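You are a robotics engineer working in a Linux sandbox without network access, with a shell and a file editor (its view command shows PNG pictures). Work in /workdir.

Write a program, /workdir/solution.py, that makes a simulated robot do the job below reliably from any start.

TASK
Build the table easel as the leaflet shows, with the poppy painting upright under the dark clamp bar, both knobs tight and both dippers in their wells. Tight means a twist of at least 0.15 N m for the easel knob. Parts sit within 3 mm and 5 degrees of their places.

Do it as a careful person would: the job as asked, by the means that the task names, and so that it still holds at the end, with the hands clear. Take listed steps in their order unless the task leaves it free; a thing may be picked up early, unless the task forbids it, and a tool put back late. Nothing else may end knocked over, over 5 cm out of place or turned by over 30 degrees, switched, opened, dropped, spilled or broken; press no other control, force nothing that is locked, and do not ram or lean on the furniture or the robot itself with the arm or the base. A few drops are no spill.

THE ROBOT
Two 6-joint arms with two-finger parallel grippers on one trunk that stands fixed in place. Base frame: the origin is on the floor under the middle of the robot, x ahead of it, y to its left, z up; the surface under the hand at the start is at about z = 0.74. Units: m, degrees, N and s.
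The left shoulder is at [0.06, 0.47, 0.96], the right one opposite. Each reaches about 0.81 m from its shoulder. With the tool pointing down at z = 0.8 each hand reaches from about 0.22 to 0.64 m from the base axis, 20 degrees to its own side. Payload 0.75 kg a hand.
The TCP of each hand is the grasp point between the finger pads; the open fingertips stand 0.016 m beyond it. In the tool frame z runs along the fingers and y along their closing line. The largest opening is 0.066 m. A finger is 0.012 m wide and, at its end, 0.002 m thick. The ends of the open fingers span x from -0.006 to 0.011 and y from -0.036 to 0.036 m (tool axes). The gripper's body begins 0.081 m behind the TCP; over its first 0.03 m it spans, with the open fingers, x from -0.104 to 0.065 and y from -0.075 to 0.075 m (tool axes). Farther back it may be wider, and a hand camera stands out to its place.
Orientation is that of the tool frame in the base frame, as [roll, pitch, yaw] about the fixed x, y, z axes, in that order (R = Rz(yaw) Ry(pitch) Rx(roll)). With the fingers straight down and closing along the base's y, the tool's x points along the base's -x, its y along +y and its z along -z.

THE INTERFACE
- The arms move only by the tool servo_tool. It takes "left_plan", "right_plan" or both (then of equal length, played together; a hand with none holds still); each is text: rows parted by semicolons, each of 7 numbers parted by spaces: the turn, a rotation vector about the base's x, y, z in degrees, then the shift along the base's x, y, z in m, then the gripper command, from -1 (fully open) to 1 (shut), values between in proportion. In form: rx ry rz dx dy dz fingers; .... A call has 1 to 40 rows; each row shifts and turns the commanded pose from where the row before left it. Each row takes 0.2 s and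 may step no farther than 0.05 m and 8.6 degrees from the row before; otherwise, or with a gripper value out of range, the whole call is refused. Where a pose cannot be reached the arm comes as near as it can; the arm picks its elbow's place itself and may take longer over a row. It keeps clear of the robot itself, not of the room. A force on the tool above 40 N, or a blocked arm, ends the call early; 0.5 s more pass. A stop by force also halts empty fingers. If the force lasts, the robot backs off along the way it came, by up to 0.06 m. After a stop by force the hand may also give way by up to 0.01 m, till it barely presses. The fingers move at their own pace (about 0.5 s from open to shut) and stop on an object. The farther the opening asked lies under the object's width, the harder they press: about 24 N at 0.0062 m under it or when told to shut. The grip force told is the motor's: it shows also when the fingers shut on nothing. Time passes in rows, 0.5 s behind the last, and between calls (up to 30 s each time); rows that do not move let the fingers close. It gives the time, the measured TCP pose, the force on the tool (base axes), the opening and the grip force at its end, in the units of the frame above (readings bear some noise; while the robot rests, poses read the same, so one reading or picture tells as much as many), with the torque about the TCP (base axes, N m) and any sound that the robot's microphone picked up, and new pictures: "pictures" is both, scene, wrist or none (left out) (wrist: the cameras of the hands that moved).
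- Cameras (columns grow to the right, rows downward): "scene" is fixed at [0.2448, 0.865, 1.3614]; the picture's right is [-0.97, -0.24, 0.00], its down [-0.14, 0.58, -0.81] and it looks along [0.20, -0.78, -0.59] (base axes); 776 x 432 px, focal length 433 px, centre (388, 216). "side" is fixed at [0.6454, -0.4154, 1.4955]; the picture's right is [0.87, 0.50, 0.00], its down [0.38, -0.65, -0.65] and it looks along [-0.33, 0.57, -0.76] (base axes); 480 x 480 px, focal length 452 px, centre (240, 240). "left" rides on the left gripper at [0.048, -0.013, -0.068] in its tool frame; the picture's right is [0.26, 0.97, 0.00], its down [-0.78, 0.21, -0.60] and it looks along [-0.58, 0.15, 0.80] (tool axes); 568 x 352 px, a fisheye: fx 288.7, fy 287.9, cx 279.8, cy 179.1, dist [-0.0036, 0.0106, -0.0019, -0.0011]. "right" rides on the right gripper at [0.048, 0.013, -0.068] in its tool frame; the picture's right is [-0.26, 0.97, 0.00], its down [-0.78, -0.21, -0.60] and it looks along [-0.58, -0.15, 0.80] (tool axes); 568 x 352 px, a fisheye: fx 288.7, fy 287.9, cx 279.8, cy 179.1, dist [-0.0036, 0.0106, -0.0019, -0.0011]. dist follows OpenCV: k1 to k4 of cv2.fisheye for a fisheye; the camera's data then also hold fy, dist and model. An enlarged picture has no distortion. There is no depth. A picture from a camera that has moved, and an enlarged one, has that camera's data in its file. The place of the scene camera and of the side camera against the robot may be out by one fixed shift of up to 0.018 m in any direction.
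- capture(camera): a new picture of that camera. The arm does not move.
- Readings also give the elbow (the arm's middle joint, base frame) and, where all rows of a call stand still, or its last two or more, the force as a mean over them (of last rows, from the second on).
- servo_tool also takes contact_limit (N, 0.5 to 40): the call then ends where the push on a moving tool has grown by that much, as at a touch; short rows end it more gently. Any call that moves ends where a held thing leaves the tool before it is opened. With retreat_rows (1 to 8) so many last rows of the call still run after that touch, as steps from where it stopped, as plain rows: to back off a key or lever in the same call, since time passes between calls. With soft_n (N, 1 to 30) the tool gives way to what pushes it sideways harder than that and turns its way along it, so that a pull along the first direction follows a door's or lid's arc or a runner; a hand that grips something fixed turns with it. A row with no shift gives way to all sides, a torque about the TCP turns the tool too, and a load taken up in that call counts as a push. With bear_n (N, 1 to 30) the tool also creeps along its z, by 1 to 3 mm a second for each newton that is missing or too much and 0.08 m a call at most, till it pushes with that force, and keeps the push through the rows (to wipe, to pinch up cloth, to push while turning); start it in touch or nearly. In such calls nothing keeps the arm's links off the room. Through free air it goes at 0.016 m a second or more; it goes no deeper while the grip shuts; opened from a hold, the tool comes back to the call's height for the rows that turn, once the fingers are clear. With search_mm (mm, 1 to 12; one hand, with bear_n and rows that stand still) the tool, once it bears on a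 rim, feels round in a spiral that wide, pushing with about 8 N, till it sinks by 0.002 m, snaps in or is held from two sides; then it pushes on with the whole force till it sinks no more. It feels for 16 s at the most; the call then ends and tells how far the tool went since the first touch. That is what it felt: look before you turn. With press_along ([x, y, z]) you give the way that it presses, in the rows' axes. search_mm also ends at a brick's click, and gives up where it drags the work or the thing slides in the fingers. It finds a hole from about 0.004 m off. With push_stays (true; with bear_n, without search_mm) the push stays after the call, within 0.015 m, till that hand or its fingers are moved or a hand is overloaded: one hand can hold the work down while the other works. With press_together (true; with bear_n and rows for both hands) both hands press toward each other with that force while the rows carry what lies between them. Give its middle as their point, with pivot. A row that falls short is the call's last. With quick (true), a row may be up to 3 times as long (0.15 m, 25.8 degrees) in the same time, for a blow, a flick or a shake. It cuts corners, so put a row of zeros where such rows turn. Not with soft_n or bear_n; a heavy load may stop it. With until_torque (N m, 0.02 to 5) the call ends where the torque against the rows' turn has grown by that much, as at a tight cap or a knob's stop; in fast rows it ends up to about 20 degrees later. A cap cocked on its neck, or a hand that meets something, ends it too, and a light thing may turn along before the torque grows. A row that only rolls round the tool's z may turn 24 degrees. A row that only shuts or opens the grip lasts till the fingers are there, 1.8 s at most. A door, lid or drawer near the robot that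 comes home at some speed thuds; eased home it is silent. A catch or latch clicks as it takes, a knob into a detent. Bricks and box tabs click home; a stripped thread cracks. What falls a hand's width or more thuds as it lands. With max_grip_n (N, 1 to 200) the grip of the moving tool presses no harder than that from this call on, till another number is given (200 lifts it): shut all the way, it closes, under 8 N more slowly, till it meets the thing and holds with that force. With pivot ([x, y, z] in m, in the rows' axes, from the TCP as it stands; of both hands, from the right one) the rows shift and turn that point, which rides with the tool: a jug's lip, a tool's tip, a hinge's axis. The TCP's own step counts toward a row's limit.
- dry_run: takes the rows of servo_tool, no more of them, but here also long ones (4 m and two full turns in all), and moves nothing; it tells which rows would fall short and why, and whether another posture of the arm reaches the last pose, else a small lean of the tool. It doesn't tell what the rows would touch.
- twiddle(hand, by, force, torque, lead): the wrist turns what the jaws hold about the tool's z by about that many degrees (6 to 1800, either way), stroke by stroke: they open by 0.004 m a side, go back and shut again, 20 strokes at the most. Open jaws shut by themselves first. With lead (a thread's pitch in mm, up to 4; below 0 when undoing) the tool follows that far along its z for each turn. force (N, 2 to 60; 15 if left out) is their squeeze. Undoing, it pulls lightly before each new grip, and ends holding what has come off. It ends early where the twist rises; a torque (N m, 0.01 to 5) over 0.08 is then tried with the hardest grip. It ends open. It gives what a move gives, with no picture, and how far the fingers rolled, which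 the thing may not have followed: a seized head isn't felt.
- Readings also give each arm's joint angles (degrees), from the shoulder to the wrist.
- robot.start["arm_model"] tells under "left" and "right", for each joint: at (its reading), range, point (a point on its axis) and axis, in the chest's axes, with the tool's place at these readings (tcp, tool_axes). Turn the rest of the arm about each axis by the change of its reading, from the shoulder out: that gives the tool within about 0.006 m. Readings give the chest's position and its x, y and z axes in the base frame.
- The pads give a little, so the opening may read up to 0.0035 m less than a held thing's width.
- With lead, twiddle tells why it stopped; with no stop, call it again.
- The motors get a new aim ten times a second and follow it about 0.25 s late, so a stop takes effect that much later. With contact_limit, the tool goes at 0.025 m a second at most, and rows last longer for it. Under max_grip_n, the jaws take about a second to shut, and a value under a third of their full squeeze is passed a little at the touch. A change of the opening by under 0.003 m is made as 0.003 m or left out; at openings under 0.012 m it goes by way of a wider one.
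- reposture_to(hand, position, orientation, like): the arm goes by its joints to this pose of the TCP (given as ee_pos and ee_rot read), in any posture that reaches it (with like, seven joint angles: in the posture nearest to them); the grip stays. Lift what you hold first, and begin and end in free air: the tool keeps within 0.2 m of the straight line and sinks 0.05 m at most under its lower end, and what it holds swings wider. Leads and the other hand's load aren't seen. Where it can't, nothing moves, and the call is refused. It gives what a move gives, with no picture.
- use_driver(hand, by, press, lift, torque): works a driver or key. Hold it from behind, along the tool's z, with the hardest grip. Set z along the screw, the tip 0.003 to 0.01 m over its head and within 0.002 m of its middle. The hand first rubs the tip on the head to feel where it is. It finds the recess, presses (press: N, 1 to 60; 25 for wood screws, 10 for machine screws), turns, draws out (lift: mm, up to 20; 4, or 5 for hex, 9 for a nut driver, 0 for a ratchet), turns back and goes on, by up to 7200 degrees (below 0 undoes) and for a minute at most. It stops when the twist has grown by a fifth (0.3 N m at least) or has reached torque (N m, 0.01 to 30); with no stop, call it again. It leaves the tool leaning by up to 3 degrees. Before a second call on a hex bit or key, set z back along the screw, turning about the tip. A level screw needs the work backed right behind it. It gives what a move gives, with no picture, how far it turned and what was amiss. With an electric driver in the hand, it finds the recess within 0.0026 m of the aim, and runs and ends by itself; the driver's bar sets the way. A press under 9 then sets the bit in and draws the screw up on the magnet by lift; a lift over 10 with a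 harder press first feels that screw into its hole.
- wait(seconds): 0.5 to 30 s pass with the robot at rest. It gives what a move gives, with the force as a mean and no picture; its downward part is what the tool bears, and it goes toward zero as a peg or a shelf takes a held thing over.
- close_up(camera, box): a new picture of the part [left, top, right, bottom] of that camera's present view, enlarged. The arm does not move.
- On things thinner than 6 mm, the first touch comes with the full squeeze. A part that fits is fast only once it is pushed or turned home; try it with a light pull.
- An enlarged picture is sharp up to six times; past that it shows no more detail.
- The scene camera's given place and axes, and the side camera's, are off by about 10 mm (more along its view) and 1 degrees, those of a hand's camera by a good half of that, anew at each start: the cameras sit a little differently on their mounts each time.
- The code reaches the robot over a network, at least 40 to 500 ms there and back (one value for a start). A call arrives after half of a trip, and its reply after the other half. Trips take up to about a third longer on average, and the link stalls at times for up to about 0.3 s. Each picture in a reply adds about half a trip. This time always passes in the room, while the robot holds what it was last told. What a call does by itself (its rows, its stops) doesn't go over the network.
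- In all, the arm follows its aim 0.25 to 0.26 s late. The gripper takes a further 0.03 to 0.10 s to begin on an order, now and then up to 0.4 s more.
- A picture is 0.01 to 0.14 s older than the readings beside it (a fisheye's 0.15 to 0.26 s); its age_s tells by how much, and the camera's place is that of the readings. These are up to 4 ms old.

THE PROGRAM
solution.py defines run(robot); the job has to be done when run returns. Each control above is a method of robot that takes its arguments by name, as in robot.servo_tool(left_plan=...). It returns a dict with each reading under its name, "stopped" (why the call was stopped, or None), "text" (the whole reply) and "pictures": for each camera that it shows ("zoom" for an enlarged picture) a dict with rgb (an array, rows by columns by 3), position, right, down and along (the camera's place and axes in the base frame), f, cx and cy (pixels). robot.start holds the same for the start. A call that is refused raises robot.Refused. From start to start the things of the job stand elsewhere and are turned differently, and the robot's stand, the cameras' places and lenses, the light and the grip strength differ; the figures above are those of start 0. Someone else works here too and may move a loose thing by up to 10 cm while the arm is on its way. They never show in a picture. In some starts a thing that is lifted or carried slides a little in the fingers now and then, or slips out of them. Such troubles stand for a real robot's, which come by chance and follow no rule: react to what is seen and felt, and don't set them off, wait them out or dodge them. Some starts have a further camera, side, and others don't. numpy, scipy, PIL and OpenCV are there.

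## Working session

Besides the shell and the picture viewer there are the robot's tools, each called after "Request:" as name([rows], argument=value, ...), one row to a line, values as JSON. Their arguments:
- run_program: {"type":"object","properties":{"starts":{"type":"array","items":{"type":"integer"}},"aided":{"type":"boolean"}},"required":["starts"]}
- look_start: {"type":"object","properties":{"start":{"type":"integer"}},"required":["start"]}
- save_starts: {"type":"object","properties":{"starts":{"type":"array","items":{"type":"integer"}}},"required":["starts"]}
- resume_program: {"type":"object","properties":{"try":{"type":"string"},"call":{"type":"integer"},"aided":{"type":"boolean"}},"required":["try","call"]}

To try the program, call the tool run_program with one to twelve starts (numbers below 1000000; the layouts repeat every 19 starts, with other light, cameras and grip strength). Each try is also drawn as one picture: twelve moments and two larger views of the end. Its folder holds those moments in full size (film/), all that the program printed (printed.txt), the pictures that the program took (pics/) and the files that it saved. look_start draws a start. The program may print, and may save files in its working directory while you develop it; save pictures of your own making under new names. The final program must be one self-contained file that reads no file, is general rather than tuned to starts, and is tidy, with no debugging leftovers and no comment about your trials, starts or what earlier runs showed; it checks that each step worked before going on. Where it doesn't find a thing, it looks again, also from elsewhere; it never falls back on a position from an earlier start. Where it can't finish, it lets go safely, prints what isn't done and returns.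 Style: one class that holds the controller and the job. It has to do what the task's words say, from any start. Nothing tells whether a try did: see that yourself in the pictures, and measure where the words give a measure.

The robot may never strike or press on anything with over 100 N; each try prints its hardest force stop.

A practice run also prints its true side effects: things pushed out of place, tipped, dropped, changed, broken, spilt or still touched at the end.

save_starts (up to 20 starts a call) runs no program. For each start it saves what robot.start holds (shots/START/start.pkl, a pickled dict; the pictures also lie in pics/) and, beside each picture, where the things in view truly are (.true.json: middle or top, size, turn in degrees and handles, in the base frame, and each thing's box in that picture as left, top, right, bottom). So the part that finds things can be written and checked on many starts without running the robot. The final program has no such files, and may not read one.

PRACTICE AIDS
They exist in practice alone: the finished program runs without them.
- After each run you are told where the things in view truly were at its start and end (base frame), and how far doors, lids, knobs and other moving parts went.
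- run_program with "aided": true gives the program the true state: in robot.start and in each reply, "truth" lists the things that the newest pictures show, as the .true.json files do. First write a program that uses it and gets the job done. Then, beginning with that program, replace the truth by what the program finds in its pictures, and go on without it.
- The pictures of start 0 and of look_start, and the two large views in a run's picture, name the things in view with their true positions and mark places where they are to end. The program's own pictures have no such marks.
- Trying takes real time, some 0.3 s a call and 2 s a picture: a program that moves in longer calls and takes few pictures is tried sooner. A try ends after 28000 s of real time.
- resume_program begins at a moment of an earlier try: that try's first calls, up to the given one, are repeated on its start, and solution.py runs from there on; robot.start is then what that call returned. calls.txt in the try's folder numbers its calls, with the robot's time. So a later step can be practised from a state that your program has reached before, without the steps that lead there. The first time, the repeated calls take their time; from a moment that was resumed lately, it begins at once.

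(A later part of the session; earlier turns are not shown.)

View /workdir/view/a.png

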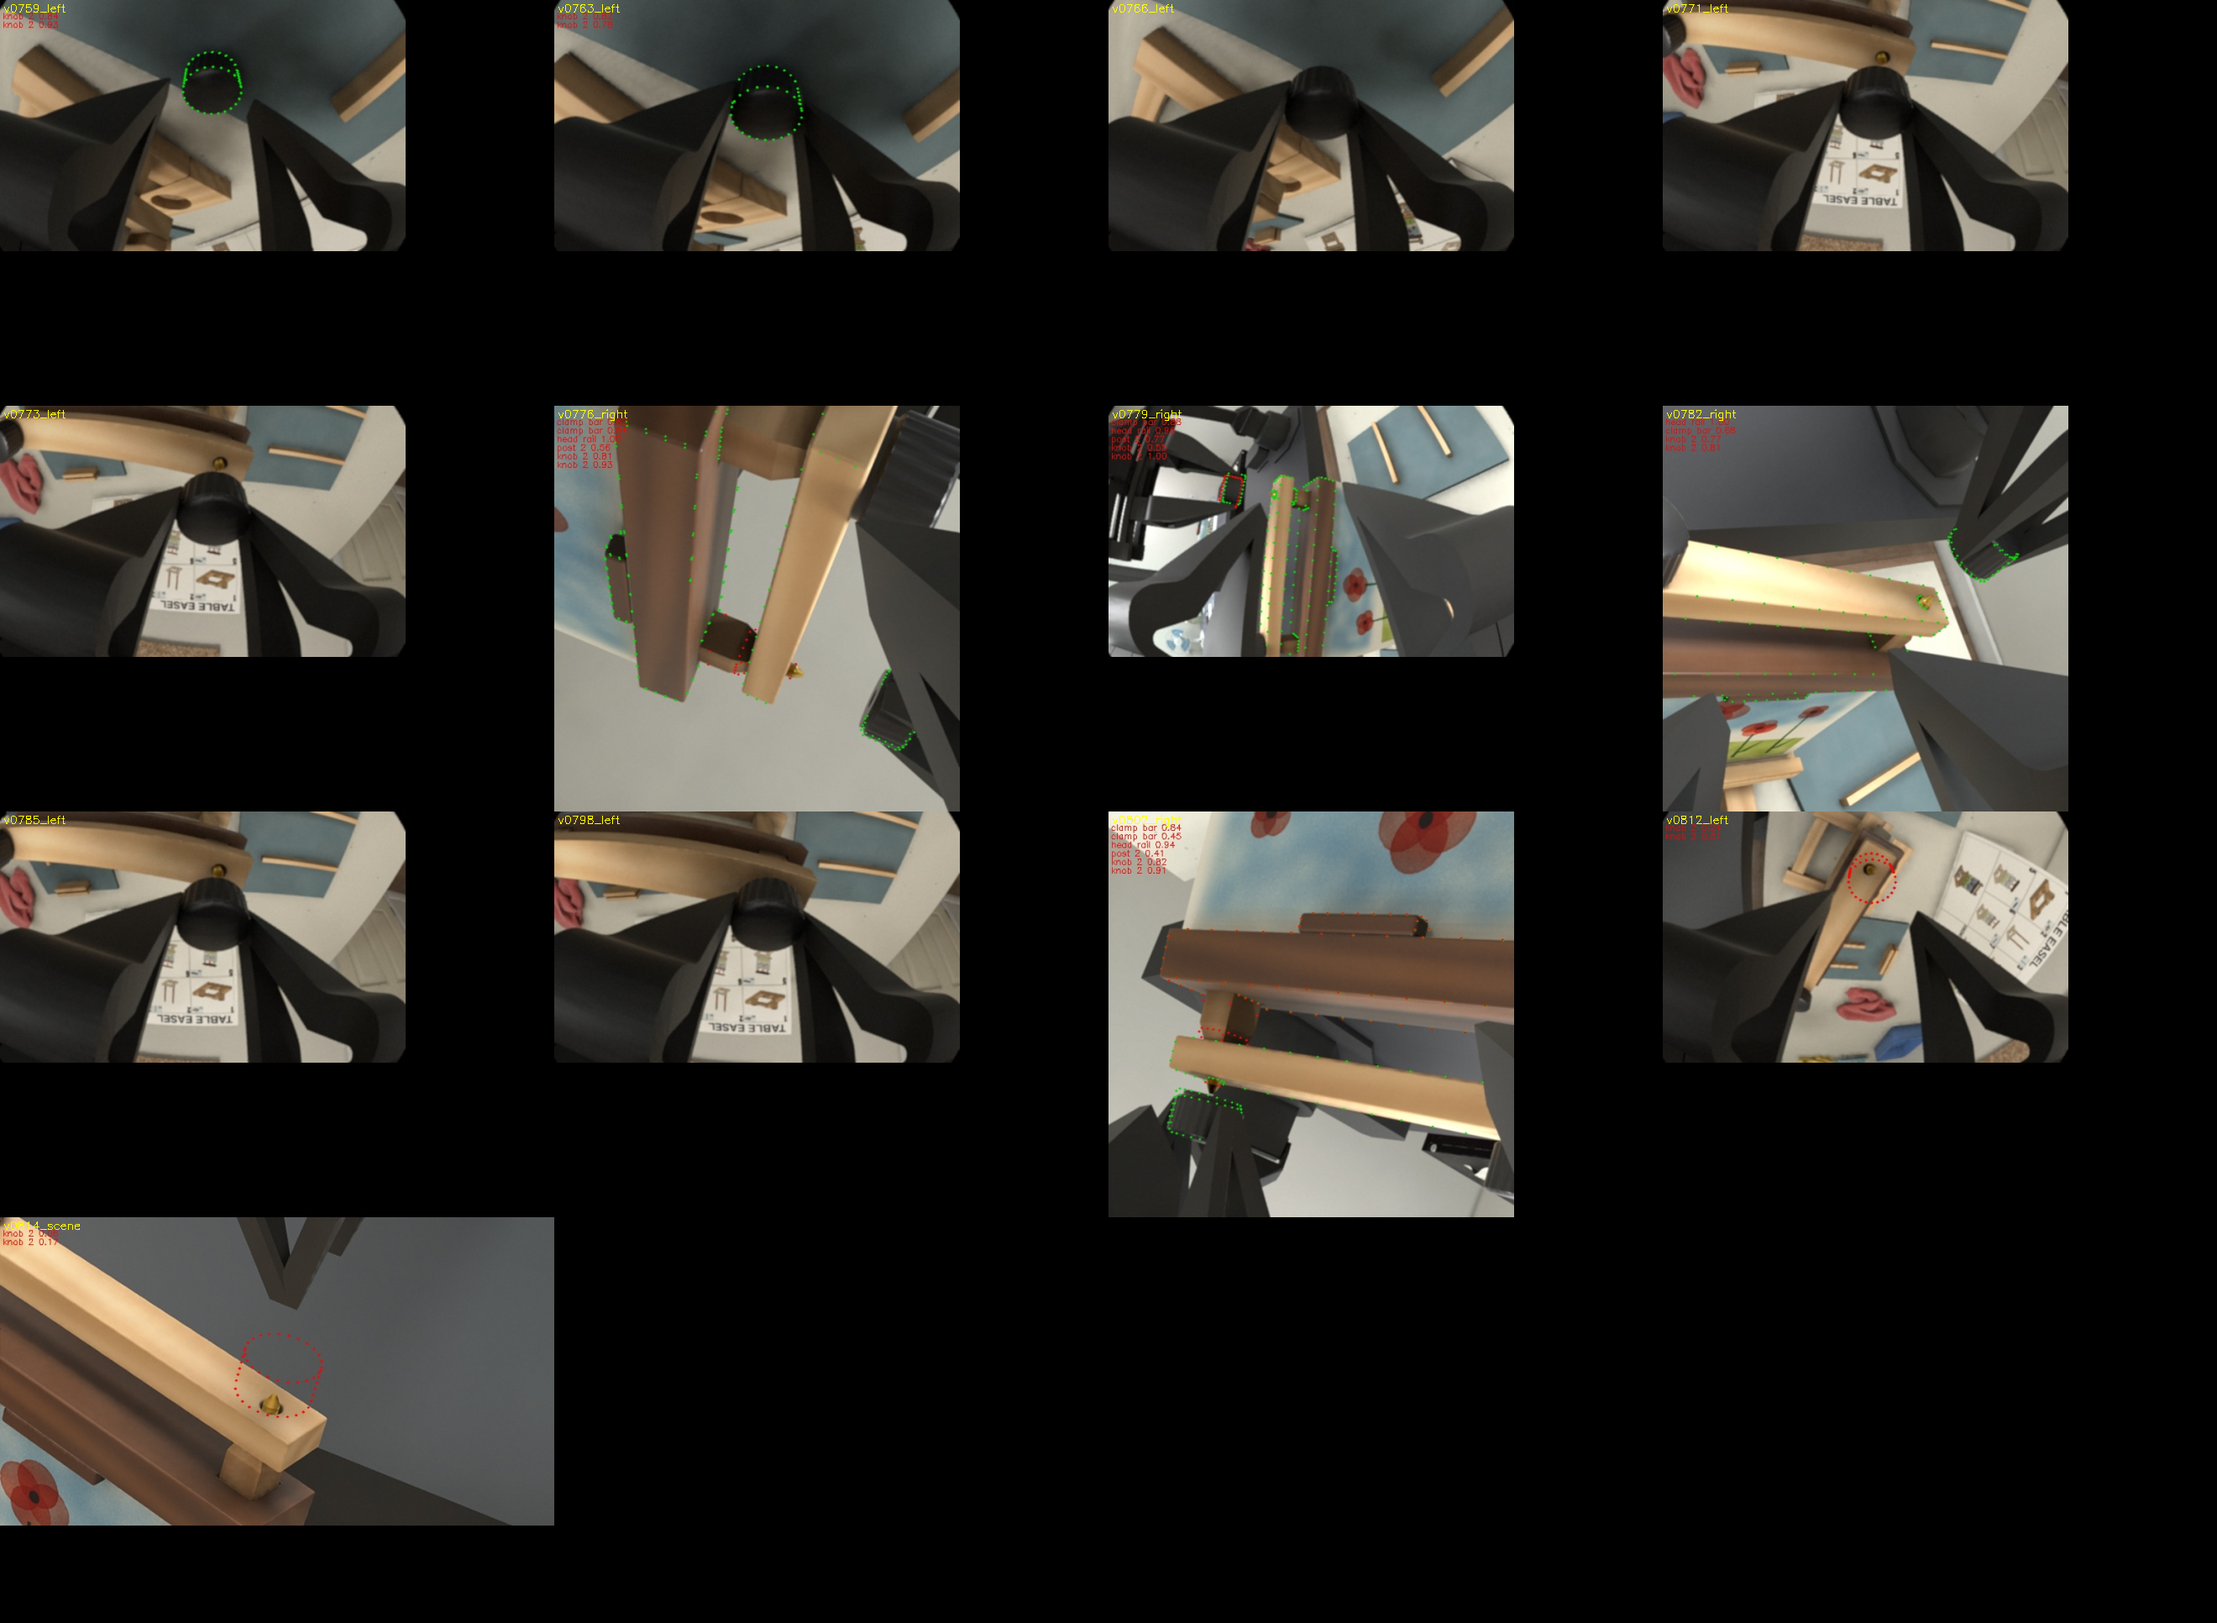

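View /workdir/view/b.png

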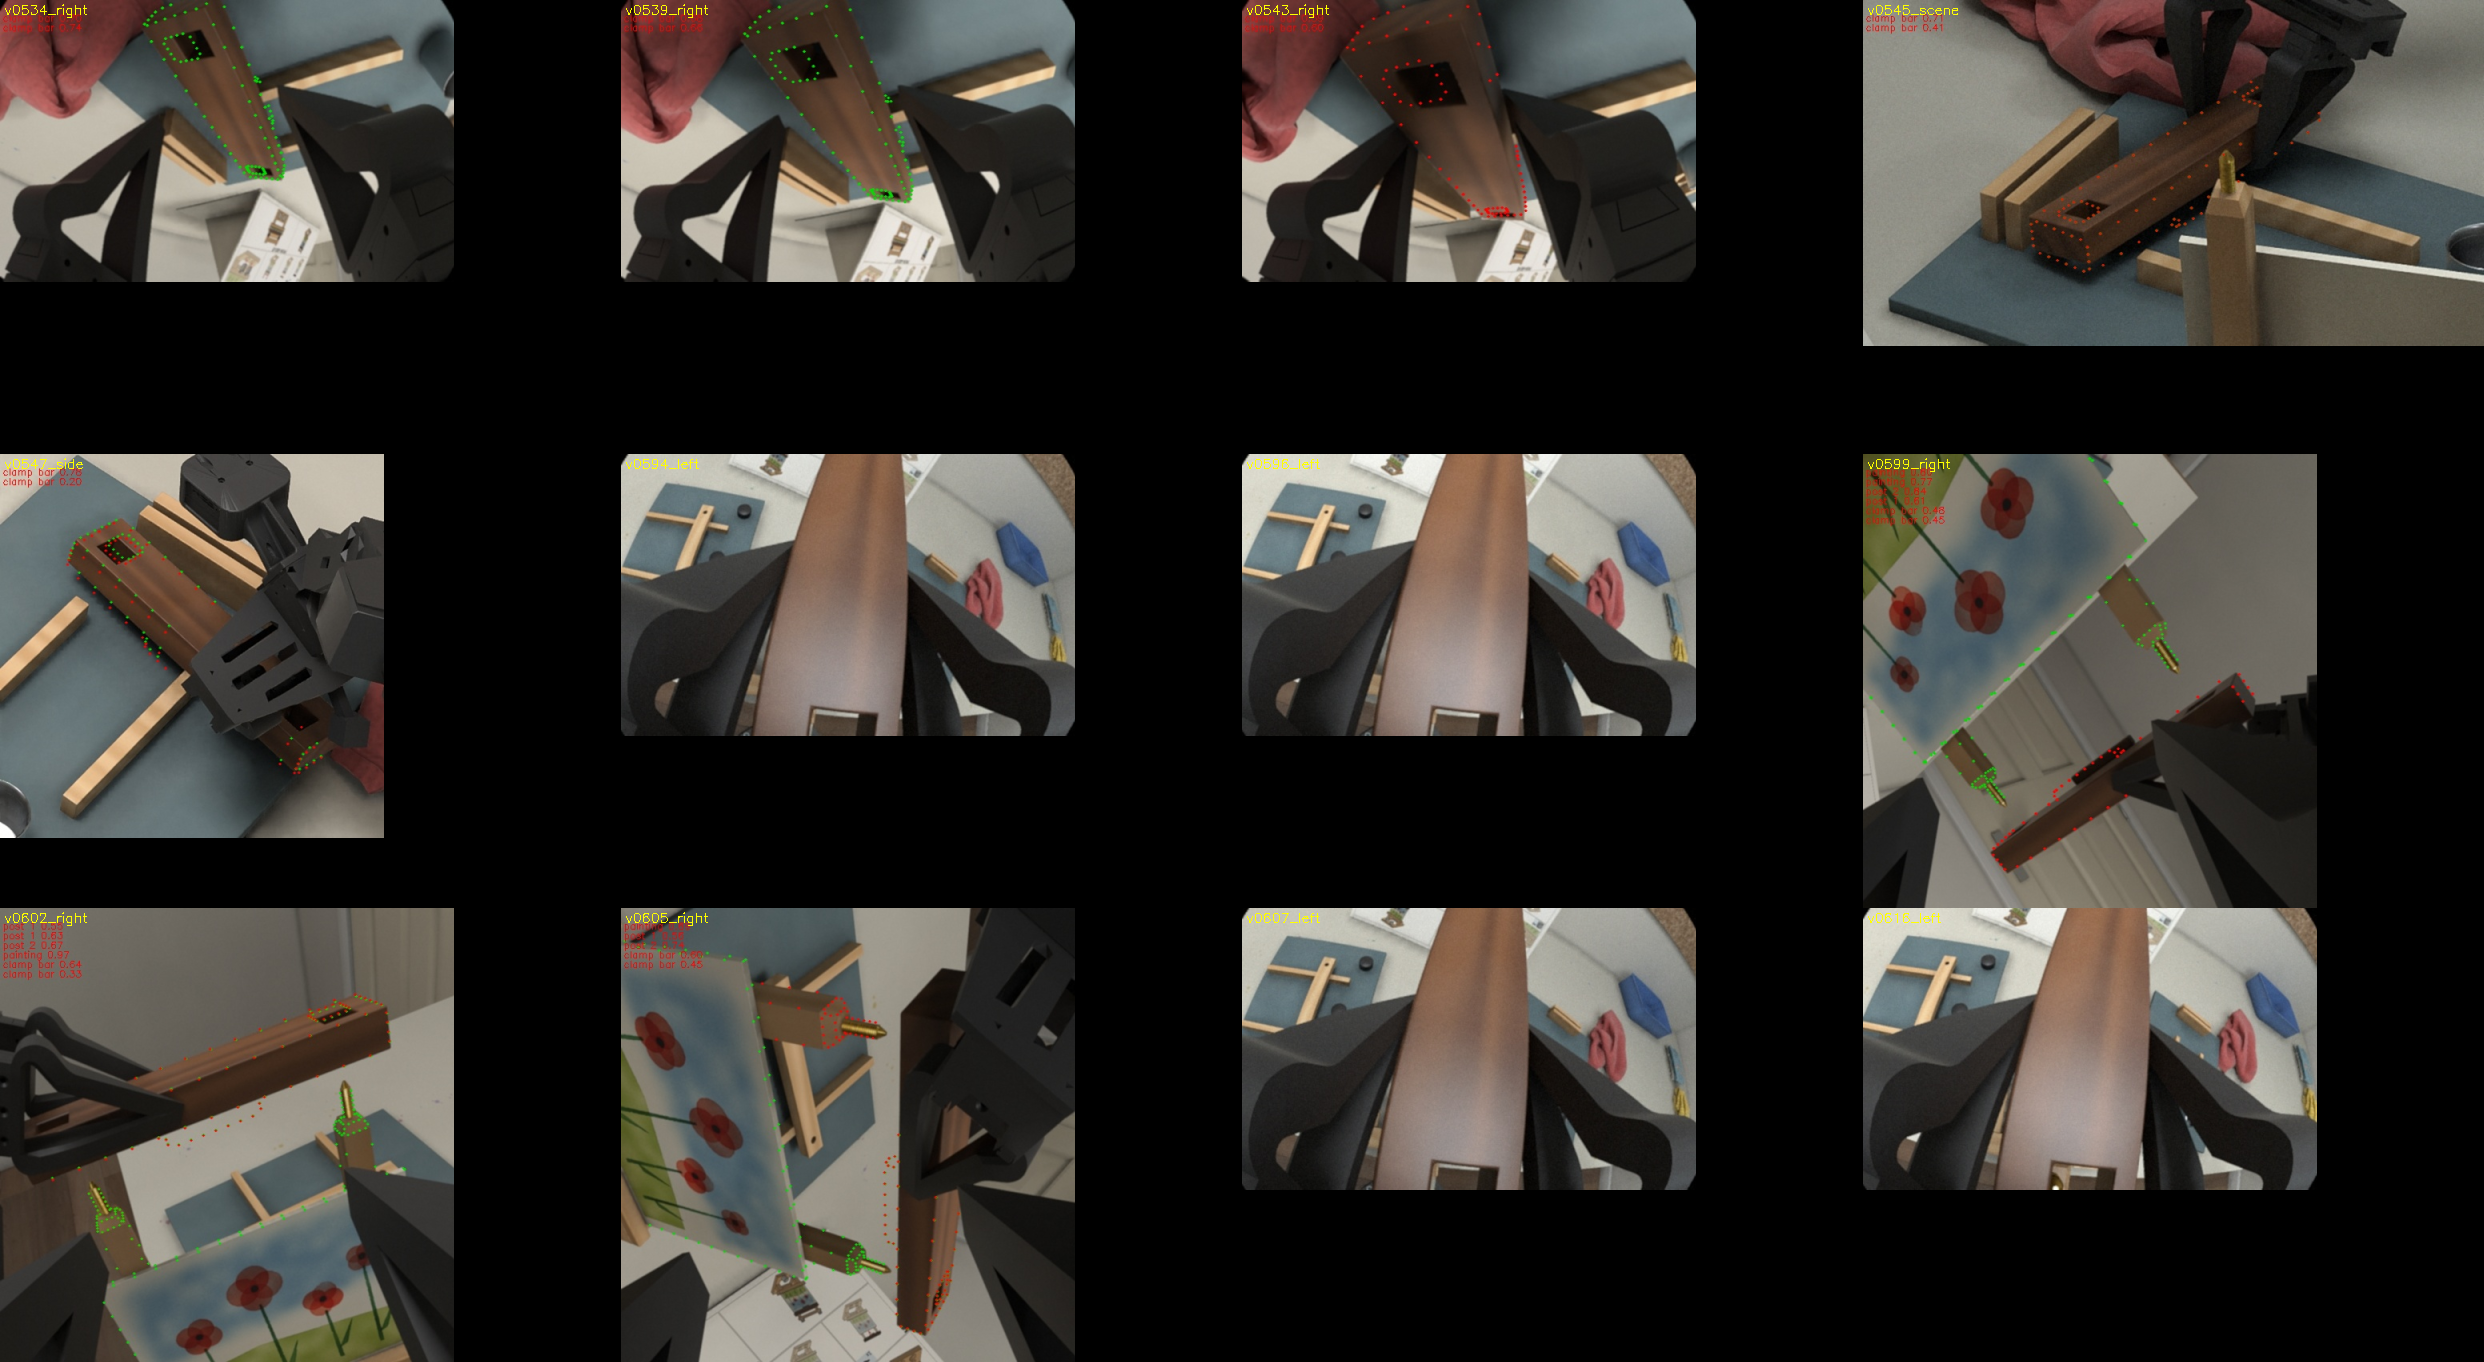

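```bash
cd /workdir; wc -l src/*.py; cat src/70_handling.py
```

```text
   167 src/10_geometry.py
   178 src/20_shapes.py
   215 src/30_vision.py
    70 src/35_parts.py
    53 src/40_head.py
   184 src/50_belief.py
    62 src/55_looking.py
   138 src/57_finding.py
   186 src/60_motion.py
   228 src/65_planning.py
   125 src/67_survey.py
   197 src/70_handling.py
   232 src/80_fitting.py
   163 src/90_job.py
  2198 total
    # ------------------------------------------------------------ handling

    def in_hand(self, name, doubt):
        """A doubt in the frame of the hand that holds a thing, as a doubt of the thing."""
        A = adjoint(inverse(self.frames[name].T))
        return A @ doubt @ A.T

    def check_hold(self, hand):
        arm = self.arms[hand]
        if arm.load and arm.opening < max(arm.width - 8, 1):
            name, arm.load = arm.load, None
            self.add(name, 'table', shift(z=-TABLE_HEIGHT), SHOVED)
            self.lost.add(name)
            require(False, f'the {name} slipped out of the fingers')

    def mark_load(self, hand, view):
        """Notes where the load's edges show in the hand's own camera."""
        arm = self.arms[hand]
        line, arm.marks = self.outline_in(view, arm.load), None
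        if len(line.uv):
            offset, strength = edges_across(view.tones, line, 4)
            line.uv += offset[:, :1] * line.normal
            line.slopes = line.slopes @ adjoint(inverse(self.frames[arm.load].T))
            sharp = strength[:, 0] > .4
            arm.marks = Record(**{key: value[sharp] for key, value in vars(line).items()}) if sharp.sum() > 15 else None

    def track_load(self, hand, view, slack):
        """Finds the marked edges again and moves the load with them. Tells whether they were found."""
        arm, root = self.arms[hand], np.linalg.cholesky(SLIDE)
        offset, strength = edges_across(view.tones, arm.marks, 30)
        tries = np.r_[np.zeros((1, 6)), self.random.normal(size=(40, 6))]
        slide, rest, fits = pull_onto_edges(arm.marks.slopes @ root, arm.marks.scale, offset, strength, tries[0], tries, np.geomspace(1.2, .2, 9))
        still = (strength * np.exp(-.5 * (offset / np.maximum(.2 * arm.marks.scale, .8)[:, None]) ** 2)).max(1) > .2
        moved = fits.sum() > 1.05 * still.sum() + 2
        if (fits if moved else still).mean() < (.7 if moved else .5):
            return False
        self.loosen(arm.load, self.in_hand(arm.load, root @ rest @ root.T * (2 if moved else slack ** 2)))
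        if moved:
            self.frames[arm.load].T = twist(root @ slide) @ self.frames[arm.load].T
            self.mark_load(hand, view)
        return True

    def seek_load(self, hand):
        """Seeks a load that may have swung far round in the fingers. Tells whether it has."""
        name, views = self.arms[hand].load, []
        frame = self.frames[name]
        for view in filter(None, [self.snap(hand), *(self.snap(camera, self.edge_points(name), 120) for camera in self.fixed_cameras)]):
            self.retain(view, views)
        self.set_aside(views, name)
        angles, across, along = grid(np.arange(-90, 91, 3), [-10, -5, 0, 5, 10], [-5, 0, 5, 10])
        grips = shift(across, 0, along) @ shift(*GRIP_POINT) @ turn(Y, angles) @ inverse(shift(*GRIP_POINT)) @ frame.T
        scores = self.score(views, frame.kind, self.place(hand) @ grips, 3)
        swung = scores.max() > max(scores[abs(angles) < 8].max() + .05, .25)
        if swung:
            self.arms[hand].marks = None
            self.add(name, hand, grips[np.argmax(scores)], np.zeros((6, 6)))
            self.loosen(name, self.in_hand(name, SLIDE + spread([1.5, 0, 1.5], .5, GRIP_POINT)))
        return swung

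    def measure_load(self, hand, view):
        name = self.arms[hand].load
        self.arms[hand].marks = None
        if (self.sight(hand, name, self.in_hand(name, spread([4, 20, 4], [10, 1, 10], GRIP_POINT)), view=view)
                or self.seek_load(hand) and self.sight(hand, name, self.in_hand(name, SLIDE), view=view)):
            self.mark_load(hand, view)

    def check_load(self, hand, slack=.7):
        """Looks whether the load has slid in the fingers, and if so how far."""
        arm = self.arms[hand]
        if arm.skewed:
            return self.close_on(arm.skewed)
        view = self.snap(hand)
        tracked = arm.marks and self.track_load(hand, view, slack)
        if not tracked:
            self.loosen(arm.load, self.in_hand(arm.load, SLIDE * slack ** 2))
        if not tracked or self.blur(arm.load, hand) > 8:
            self.measure_load(hand, view)

    def close_on(self, plan, lightly=False):
        """Shuts the fingers. They centre the thing and square it as far as it gives way; along the pads it stays where it was."""
        hand, name, arm, skew = plan.hand, plan.name, self.arms[plan.hand], abs(plan.skew)
        off = untwist(self.relative(name, hand) @ plan.grip) * [0, 1, 0, 1, 0, 1]
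        self.set_fingers(hand, plan.width - .8 if lightly else 0)
        view = self.snap(hand)
        arm.skewed = plan if lightly or skew and arm.opening > plan.width + 1 else None
        if not max(plan.width - 5, 1) < arm.opening < plan.width + 5 + skew / 3:
            self.set_fingers(hand, plan.width + GAP + skew / 3)
            self.back_off(hand)
            self.lost.update([] if self.frames[name].parent in HANDS else [name])
            require(False, f'the fingers missed the {name}')
        arm.load, arm.width = name, plan.width
        left = np.sign(plan.skew) * np.clip(np.arctan2(arm.opening - plan.width + 1, 16) / DEG, 0, skew)
        self.add(name, hand, twist(off) @ inverse(plan.grip @ skewed(left)), np.zeros((6, 6)))
        self.loosen(name, self.in_hand(name, spread([1.5 + min(skew / 4, 3), 2, 1.5 + skew / 8], [1.5, .5, 1.5], GRIP_POINT)))
        self.measure_load(hand, view)

    def release(self, hand):
        arm = self.arms[hand]
        arm.load = None
        self.set_fingers(hand, arm.width + GAP)

    def back_off(self, hand):
        self.glide(hand, self.place(hand) @ shift(z=-BACK_OFF), 6)

    def approach(self, hand, name, tool, opening):
        """Brings the open fingers round a thing and makes sure on the way that it still is where it was seen."""
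        planned, built_in = self.place(name), name in self.things('base')
        self.tried[name, hand].append(tails(planned @ tool))
        require(self.room(hand, self.joints(hand)[None])[0] > 25 or self.park(hand), f'the {hand} hand could not get clear')
        self.set_fingers(hand, opening)
        self.move_to(hand, planned @ tool @ shift(z=-BACK_OFF))
        for back, tolerance in ((20, [1, 1, 1, 2, 1.5, 4]), (0, [.8, .8, .8, 1.5, 1, 1.5])):
            self.loosen(name, spread([.2, .2, .5], [1, 1, .3]))
            if not self.sight(hand, name, *((SHOVED, 'base') if built_in else (spread([3, 3, 5], [8, 8, 3]),))):
                self.lost.update([] if self.frames[name].parent in HANDS else [name])
                self.glide(hand, planned @ tool @ shift(z=-BACK_OFF))
                require(False, f'the {name} is not where it was seen')
            if back and np.linalg.norm(((self.place(name) - planned) @ tool)[:3, 3]) > 10:
                self.move_to(hand, self.place(name) @ tool @ shift(z=-BACK_OFF))
            goal = self.place(name) @ tool @ shift(z=-back)
            if not self.settle(hand, hand, goal, tolerance, 5) and np.abs(step_between(goal, self.place(hand))).max() > 6:
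                self.back_off(hand)
                require(False, f'the fingers could not get round the {name}')

    def grasp(self, plan):
        """A skewed grip on the painting is light till it has been raised, since it would jam it in its holder."""
        self.approach(plan.hand, plan.name, plan.grip @ skewed(plan.skew), plan.width + GAP + abs(plan.skew) / 3)
        self.close_on(plan, lightly=plan.skew != 0 and plan.name == 'painting')

    def pick_up(self, plan):
        self.park(OTHER[plan.hand])
        self.grasp(plan)
        self.lift(plan.hand)

    def lift(self, hand):
        """Raises the load, and raises it further while that frees it from what is round it."""
        for rise in (LIFT, 18, 18):
            tools = shift(z=[0, rise]) @ self.place(hand)
            here, there = self.room(hand, self.postures(hand, tools)[0])
            if rise < LIFT and not self.arms[hand].skewed and (here > 26 or there < here + 3):
                break
            self.glide(hand, tools[1], 4)
            self.check_load(hand)
        if not self.arms[hand].marks and self.seek_load(hand):
            self.check_load(hand)

    def hand_over(self, giver, plan):
        self.park(plan.hand)
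        self.move_to(giver, plan.place @ self.relative(giver, plan.name))
        self.check_load(giver)
        self.grasp(plan)
        self.release(giver)
        self.back_off(giver)
        self.park(giver)
        self.check_load(plan.hand)

    def set_down(self, hand, place):
        """Stands the load on the table or a board."""
        name = self.arms[hand].load
        self.park(OTHER[hand])
        self.move_to(hand, shift(z=LIFT) @ place @ self.relative(hand, name))
        self.check_load(hand)
        self.settle(hand, name, shift(z=12) @ place, [1, 1, 1, 2, 2, 3])
        self.glide(hand, shift(z=-4) @ place @ self.relative(hand, name), 3, touching=True)
        self.add(name, 'table', inverse(self.place('table')) @ place, spread(.5, 3) if name != 'base' else spread([.1, .1, 2], [3, 3, .2]))
        self.release(hand)
        self.back_off(hand)
        if not self.sight(hand, name, SHOVED):
            self.lost.add(name)
            require(False, f'the {name} does not stand where it was put')

    def bring(self, kind, seat):
        """Fetches a part, unless a hand has it already, and changes the grip till it can seat the part."""
        for _ in range(5):
            target = self.place('base') @ seat
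            if not self.named(kind, HANDS):
                require(self.named(kind, ['table']), f'the {kind} was not found')
                plan = self.plan_fetch(self.named(kind, ['table']), target)
                require(plan, f'no grip can bring the {kind} to its place')
                self.pick_up(plan)
            name = self.named(kind, HANDS)[0]
            hand = self.frames[name].parent
            grip, width = self.relative(hand, name), self.arms[hand].width
            merit = self.rate_seating(hand, name, target, grip[None], np.array([width]))
            if merit.max() > -np.inf:
                self.relabel(name, inverse(PARTS[kind].twins[np.argmax(merit)]))
                return hand, name
            puts = {either: self.rate_grips(either, name, target) for either in HANDS}
            passing = self.plan_passing(hand, name, grip, width, puts)
            if passing:
                self.hand_over(hand, passing)
            else:
                relay = self.plan_relay(hand, name, grip, width, puts)
                require(relay, f'the grip on the {name} cannot be changed for one that seats it')
                self.set_down(hand, relay.place)
        require(False, f'the {kind} never came into a grip that seats it')
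```

```bash
cd /workdir; cat src/80_fitting.py
```

```text
    # ------------------------------------------------------------ fitting a part

    def nudge_easel(self):
        """Allows for what a touch may have done to the easel."""
        self.loosen('base', NUDGED)
        self.loosen('mast', MAST_PLAY / 2)

    def inspect(self, hand, name, spot, doubt, across=None, avoid=None, reach=130):
        """Looks with a free hand at a part and at the easel round a spot. Tells whether both were made out."""
        around = {other: self.edge_points(other, spot, reach) for other in self.things('base') if other != name}
        around = sorted((other for other in around if len(around[other]) > 10), key=lambda other: -len(around[other]))[:3] or ['base']
        groups = [self.edge_points(name, spot, reach), *(self.edge_points(other, spot, reach) for other in around)]
        if not self.go_look(hand, [np.concatenate(groups[1:]), groups[0]], across=across, avoid=avoid):
            return False
        view = self.snap(hand, np.concatenate(groups))
        return bool(view and self.sight_easel(view, around) and self.follow_up(view, name, doubt))

    def sight_easel(self, view, names):
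        """Aligns parts of the easel; if none fits, the easel is sought farther off."""
        names = sorted(names, key=lambda name: -len(self.outline_in(view, name).uv))
        found = self.follow_up(view, names[0], SHOVED, 'base')
        return any([found] + [(self.align(view, name) or 0) >= FITS for name in names[1:]])

    def crosswise(self, hand):
        return unit(self.place(hand + ' camera')[:3, 2] * [1, 1, 0])

    def over_seat(self, name, seat, height):
        return self.place(HOSTS[self.frames[name].kind]) @ seat @ shift(z=height)

    def error_at(self, name, seat):
        """How far a part is from a seat, in the seat's axes."""
        return untwist(inverse(self.over_seat(name, seat, 0)) @ self.place(name))

    def slide(self, hand, name, seat, height, pace=3.):
        """Moves the load along its seat's axis."""
        self.glide(hand, self.over_seat(name, seat, height) @ self.relative(hand, name), pace, touching=True)

    def line_up(self, hand, name, seat):
        """Brings the load over its seat and measures, from several sides, how the two lie to each other.
        A post is then held lightly, so that its tapered end can find the socket."""
        kind, watcher = self.frames[name].kind, OTHER[hand]
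        entry = PARTS[kind].entry
        self.set_fingers(hand, 0)
        for _ in range(2):
            hover = self.over_seat(name, seat, entry + HOVER) @ self.relative(hand, name)
            if np.linalg.norm(step_between(self.place(hand), hover)) > 12:
                self.move_to(hand, hover)
            self.check_load(hand)
        if kind == 'post':
            self.set_fingers(hand, self.arms[hand].width - 1.8)
        tools = self.over_seat(name, seat, np.linspace(entry + HOVER, 0, 4)) @ self.relative(hand, name)
        avoid = self.swept(hand, np.r_[tools, tools[-1:] @ shift(z=-BACK_OFF)])
        spot, seen = self.over_seat(name, seat, entry)[:3, 3], 0
        for look in range(6):
            seen += self.inspect(watcher, name, spot, self.in_hand(name, spread([4, 8, 4], [5, 2, 5], GRIP_POINT)),
                                 self.crosswise(watcher) if look else None, avoid)
            if seen >= 2 and np.diag(self.doubt(name, HOSTS[kind]))[3:5].max() < 1.2 ** 2:
                break
        require(seen, f'the {name} and its place could not be seen together')

    def come_down(self, hand, name, seat):
        """Brings the load to just over its entry. All the last steps go down, so that no joint has to turn back."""
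        entry = PARTS[self.frames[name].kind].entry
        self.settle(hand, name, self.over_seat(name, seat, entry + HOVER), [1.5, 1.5, 1.5, 3, 3, 5], 3)
        self.check_load(hand, .3)
        for attempt in range(5):
            for height in entry + np.array([14, 10.5, 7, 4, 1.5]):
                self.glide(hand, self.over_seat(name, seat, height) @ self.relative(hand, name), 3)
            if np.all(np.abs(self.error_at(name, seat @ shift(z=height))) < np.multiply([.8, .8, .5, .8, .8, 3], 1 + attempt / 4)):
                return
        require(False, f'the {name} could not be lined up')

    def wiggle(self, hand, name, seat, height):
        """Turns the load slowly to and fro for as long as it stays behind the height that it is sent to."""
        for start, end in ((0, 2), (2, 0), (0, -2), (-2, 0), (0, 4), (4, -4), (-4, 0)):
            if self.error_at(name, seat)[5] > height + 2.5:
                tools = self.over_seat(name, seat, height) @ turn(Z, np.linspace(start, end, abs(end - start) * 5 // 2 + 1))
                self.follow(hand, self.postures(hand, tools @ self.relative(hand, name))[0], touching=True)

    def lower(self, hand, name, seat):
        """Lowers the load along its seat's axis. If it catches before it is well in, it is raised again."""
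        kind = self.frames[name].kind
        part, rest = PARTS[kind], self.rest_height(name)
        self.come_down(hand, name, seat)
        heights = [height for height in part.entry - np.r_[2, 8, 18, 28, 38, 60:300:35] if height > rest + 3] + [rest - 1]
        for k, height in enumerate(heights):
            self.slide(hand, name, seat, height)
            if k == 1 and kind in ('post', 'dipper'):
                self.wiggle(hand, name, seat, height)
            if k in (1, 4) or height == heights[-1]:
                self.check_load(hand, .5)
            error = self.error_at(name, seat @ shift(z=height))
            if error[5] > (5.5 if k < 2 else 8) or np.abs(error[:2]).max() > 5:
                break
        if height == heights[-1] or self.error_at(name, seat)[5] < part.engaged:
            self.press_home(hand, name, seat)
        if self.error_at(name, seat)[5] > part.engaged or kind == 'knob' and not self.on_stud(hand, name, seat):
            self.slide(hand, name, seat, part.entry + HOVER, 4)
            require(False, f'the {name} caught on its way down')

    def rest_height(self, name):
        """The height over its seat down to which a part goes without being turned."""
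        return THREAD_RISE * max(1 - self.turned.get(name, 0) / THREAD_TURN, 0) if self.frames[name].kind == 'knob' else 0.

    def press_home(self, hand, name, seat):
        rest = self.rest_height(name)
        for press in PARTS[self.frames[name].kind].presses:
            height = self.error_at(name, seat)[5]
            if press == 3 or height > rest + press / 3:
                self.slide(hand, name, seat, max(rest, height - 3) - press, 2)

    def seat_part(self, name, seat, rise=0.):
        """Enters a part as one of the easel, free only in the ways that its seat leaves it."""
        kind = self.frames[name].kind
        self.add(name, 'base' if kind == 'dipper' else 'mast', seat @ shift(z=rise),
                 spread(.25 if kind == 'post' else [.7, .5, .5], [3 if kind == 'painting' else .4, .5, 2]))
        self.lost.discard(name)

    def let_go(self, hand, name, seat):
        """Leaves a part in its seat. It may stay as high as it was, or slide down."""
        self.glide(hand, self.place(hand), touching=True)
        rise = max(self.error_at(name, seat)[5], 0) / 2
        self.seat_part(name, seat, rise)
        self.loosen(name, spread(0, rise * Z))
        self.release(hand)

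    def withdraw(self, hand):
        self.back_off(hand)
        self.nudge_easel()
        self.park(hand)

    def insert(self, hand, name, seat):
        self.turned.pop(name, None)
        self.park(OTHER[hand])
        self.line_up(hand, name, seat)
        self.lower(hand, name, seat)
        (self.start_knob if self.frames[name].kind == 'knob' else self.let_go)(hand, name, seat)
        self.withdraw(hand)

    def check_seated(self, name, seat):
        """Measures a part that was let go, and tells whether it sits in its seat."""
        spot, seen = self.solids(name).mean((0, 1)), 0
        near, far = sorted(HANDS, key=lambda hand: np.linalg.norm(self.place(hand + ' camera')[:3, 3] - spot))
        for look, hand in enumerate((near, near, near, far, far)):
            seen += self.inspect(hand, name, spot, spread([3, 3, 2], [3, 3, 8]), self.crosswise(hand) if look else None, reach=170)
            off = untwist(inverse(seat) @ self.frames[name].T)
            off = np.abs(off) * [1, 1, len(PARTS[self.frames[name].kind].twins) < 6, 1, 1, off[5] > 0]
            if seen and np.all(off + np.sqrt(np.diag(self.doubt(name, self.frames[name].parent))) < TOLERANCE - .5):
                break
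        self.lost.update([] if seen else [name])
        require(seen, f'the {name} could not be seen in its place')
        return np.all(off < TOLERANCE - .2)

    def refit(self, name, seat):
        """Takes hold again of a part that doesn't sit right. It is pressed home, or lifted out if it is beside its seat."""
        plan = self.plan_fetch([name], self.place('base') @ seat)
        require(plan, f'the {name} does not sit right and cannot be reached')
        self.park(OTHER[plan.hand])
        beside = np.abs(self.error_at(name, seat)[3:5]).max() > 2.5
        self.grasp(plan)
        if beside and self.frames[name].kind in ('painting', 'dipper'):
            self.slide(plan.hand, name, seat, PARTS[self.frames[name].kind].entry + HOVER)
        else:
            self.press_home(plan.hand, name, seat)
            self.let_go(plan.hand, name, seat)
            self.withdraw(plan.hand)

    # ------------------------------------------------------------ the knobs

    def swing(self, hand, seat, grip, start, end, press=-5.):
        """Turns the tool about the stud, from one angle to another. Unless it presses, it first rises clear of the head rail."""
        angles = np.linspace(start, end, int(abs(end - start) / 7) + 2)
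        path = self.postures(hand, self.place('mast') @ seat @ shift(z=-press) @ turn(Z, angles) @ grip)[0]
        return self.follow(hand, path if press > 0 else [self.joints(hand), path[0], *path], touching=press > 0)

    def on_stud(self, hand, name, seat):
        """Looks from the side whether the held knob has gone over the stud's tip, down to the thread."""
        self.nudge_easel()
        self.inspect(OTHER[hand], name, self.place(name)[:3, 3], self.in_hand(name, SLIDE), Z)
        return np.all(np.abs(self.error_at(name, seat @ shift(z=THREAD_RISE))[3:]) < [2.5, 2.5, 2])

    def start_knob(self, hand, name, seat):
        """Gives the knob its first turn, pressed onto the stud, and lets it go."""
        self.park(OTHER[hand])
        grip = self.relative(hand, name)
        stroke = max(self.strokes(hand, name, self.place('mast') @ seat @ THREAD_START, grip[None])[0, 0], FIRST_STROKE)
        self.swing(hand, seat @ shift(z=THREAD_RISE), grip, 0, -stroke, 3)
        self.turned[name] = stroke
        self.seat_part(name, seat, self.rest_height(name))
        self.release(hand)
        self.swing(hand, self.frames[name].T, grip, -stroke, 0)

    def regrip_knob(self, hand, name, grip, angle):
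        """Turns the open fingers back to the start of the stroke and shuts them on the knob."""
        arm = self.arms[hand]
        self.swing(hand, self.frames[name].T, grip, angle, 0)
        self.loosen('base', NUDGED / 4)
        self.follow_up(self.snap(hand), name, SHOVED / 3, 'base')
        self.settle(hand, hand, self.place(name) @ grip, [1.5, 1.5, 3, 1.2, 1.2, 1.5], 4)
        self.set_fingers(hand, 0)
        return arm.opening > arm.width - 3

    def tighten(self, name, seat):
        """Screws a knob down stroke by stroke. Near the end of the thread it goes in small steps and feels the twist."""
        self.seat_part(name, seat, self.rest_height(name))
        plan = self.plan_strokes(name, self.place('mast') @ seat)
        require(plan, f'no hand can turn the {name}')
        hand, angle, free, firm, limit = plan.hand, plan.middle, [.1], [], self.turned[name] + 1.5 * THREAD_TURN
        self.park(OTHER[hand])
        self.arms[hand].width = PARTS['knob'].widths[0]
        self.approach(hand, name, turn(Z, angle) @ plan.grip, self.arms[hand].width + GAP)
        while len(firm) < 2 and self.turned[name] < limit:
            held, angle, felt = self.regrip_knob(hand, name, plan.grip, angle), 0, []
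            while held and angle > -plan.stroke and len(firm) < 2 and sum(twist > TIGHT / 2 for twist in felt) < 5:
                step = min(max(THREAD_TURN - 150 - self.turned[name], 8), plan.stroke + angle)
                self.swing(hand, self.frames[name].T, plan.grip, angle, angle - step, 1)
                angle, self.turned[name] = angle - step, self.turned[name] + step
                total = self.place('mast')[:3, :3] @ seat[:3, 2] @ self.reply[hand + '_ft_torque']
                felt.append(total - np.median(free))
                if step > 8:
                    free.append(total)
                elif felt[-1] > TIGHT:
                    firm.append(felt[-1])
            self.seat_part(name, seat, self.rest_height(name))
            self.release(hand)
            if not held:
                break
        else:
            self.swing(hand, self.frames[name].T, plan.grip, angle, plan.middle)
        self.withdraw(hand)
        require(len(firm) >= 2, f'the {name} did not get tight')
```

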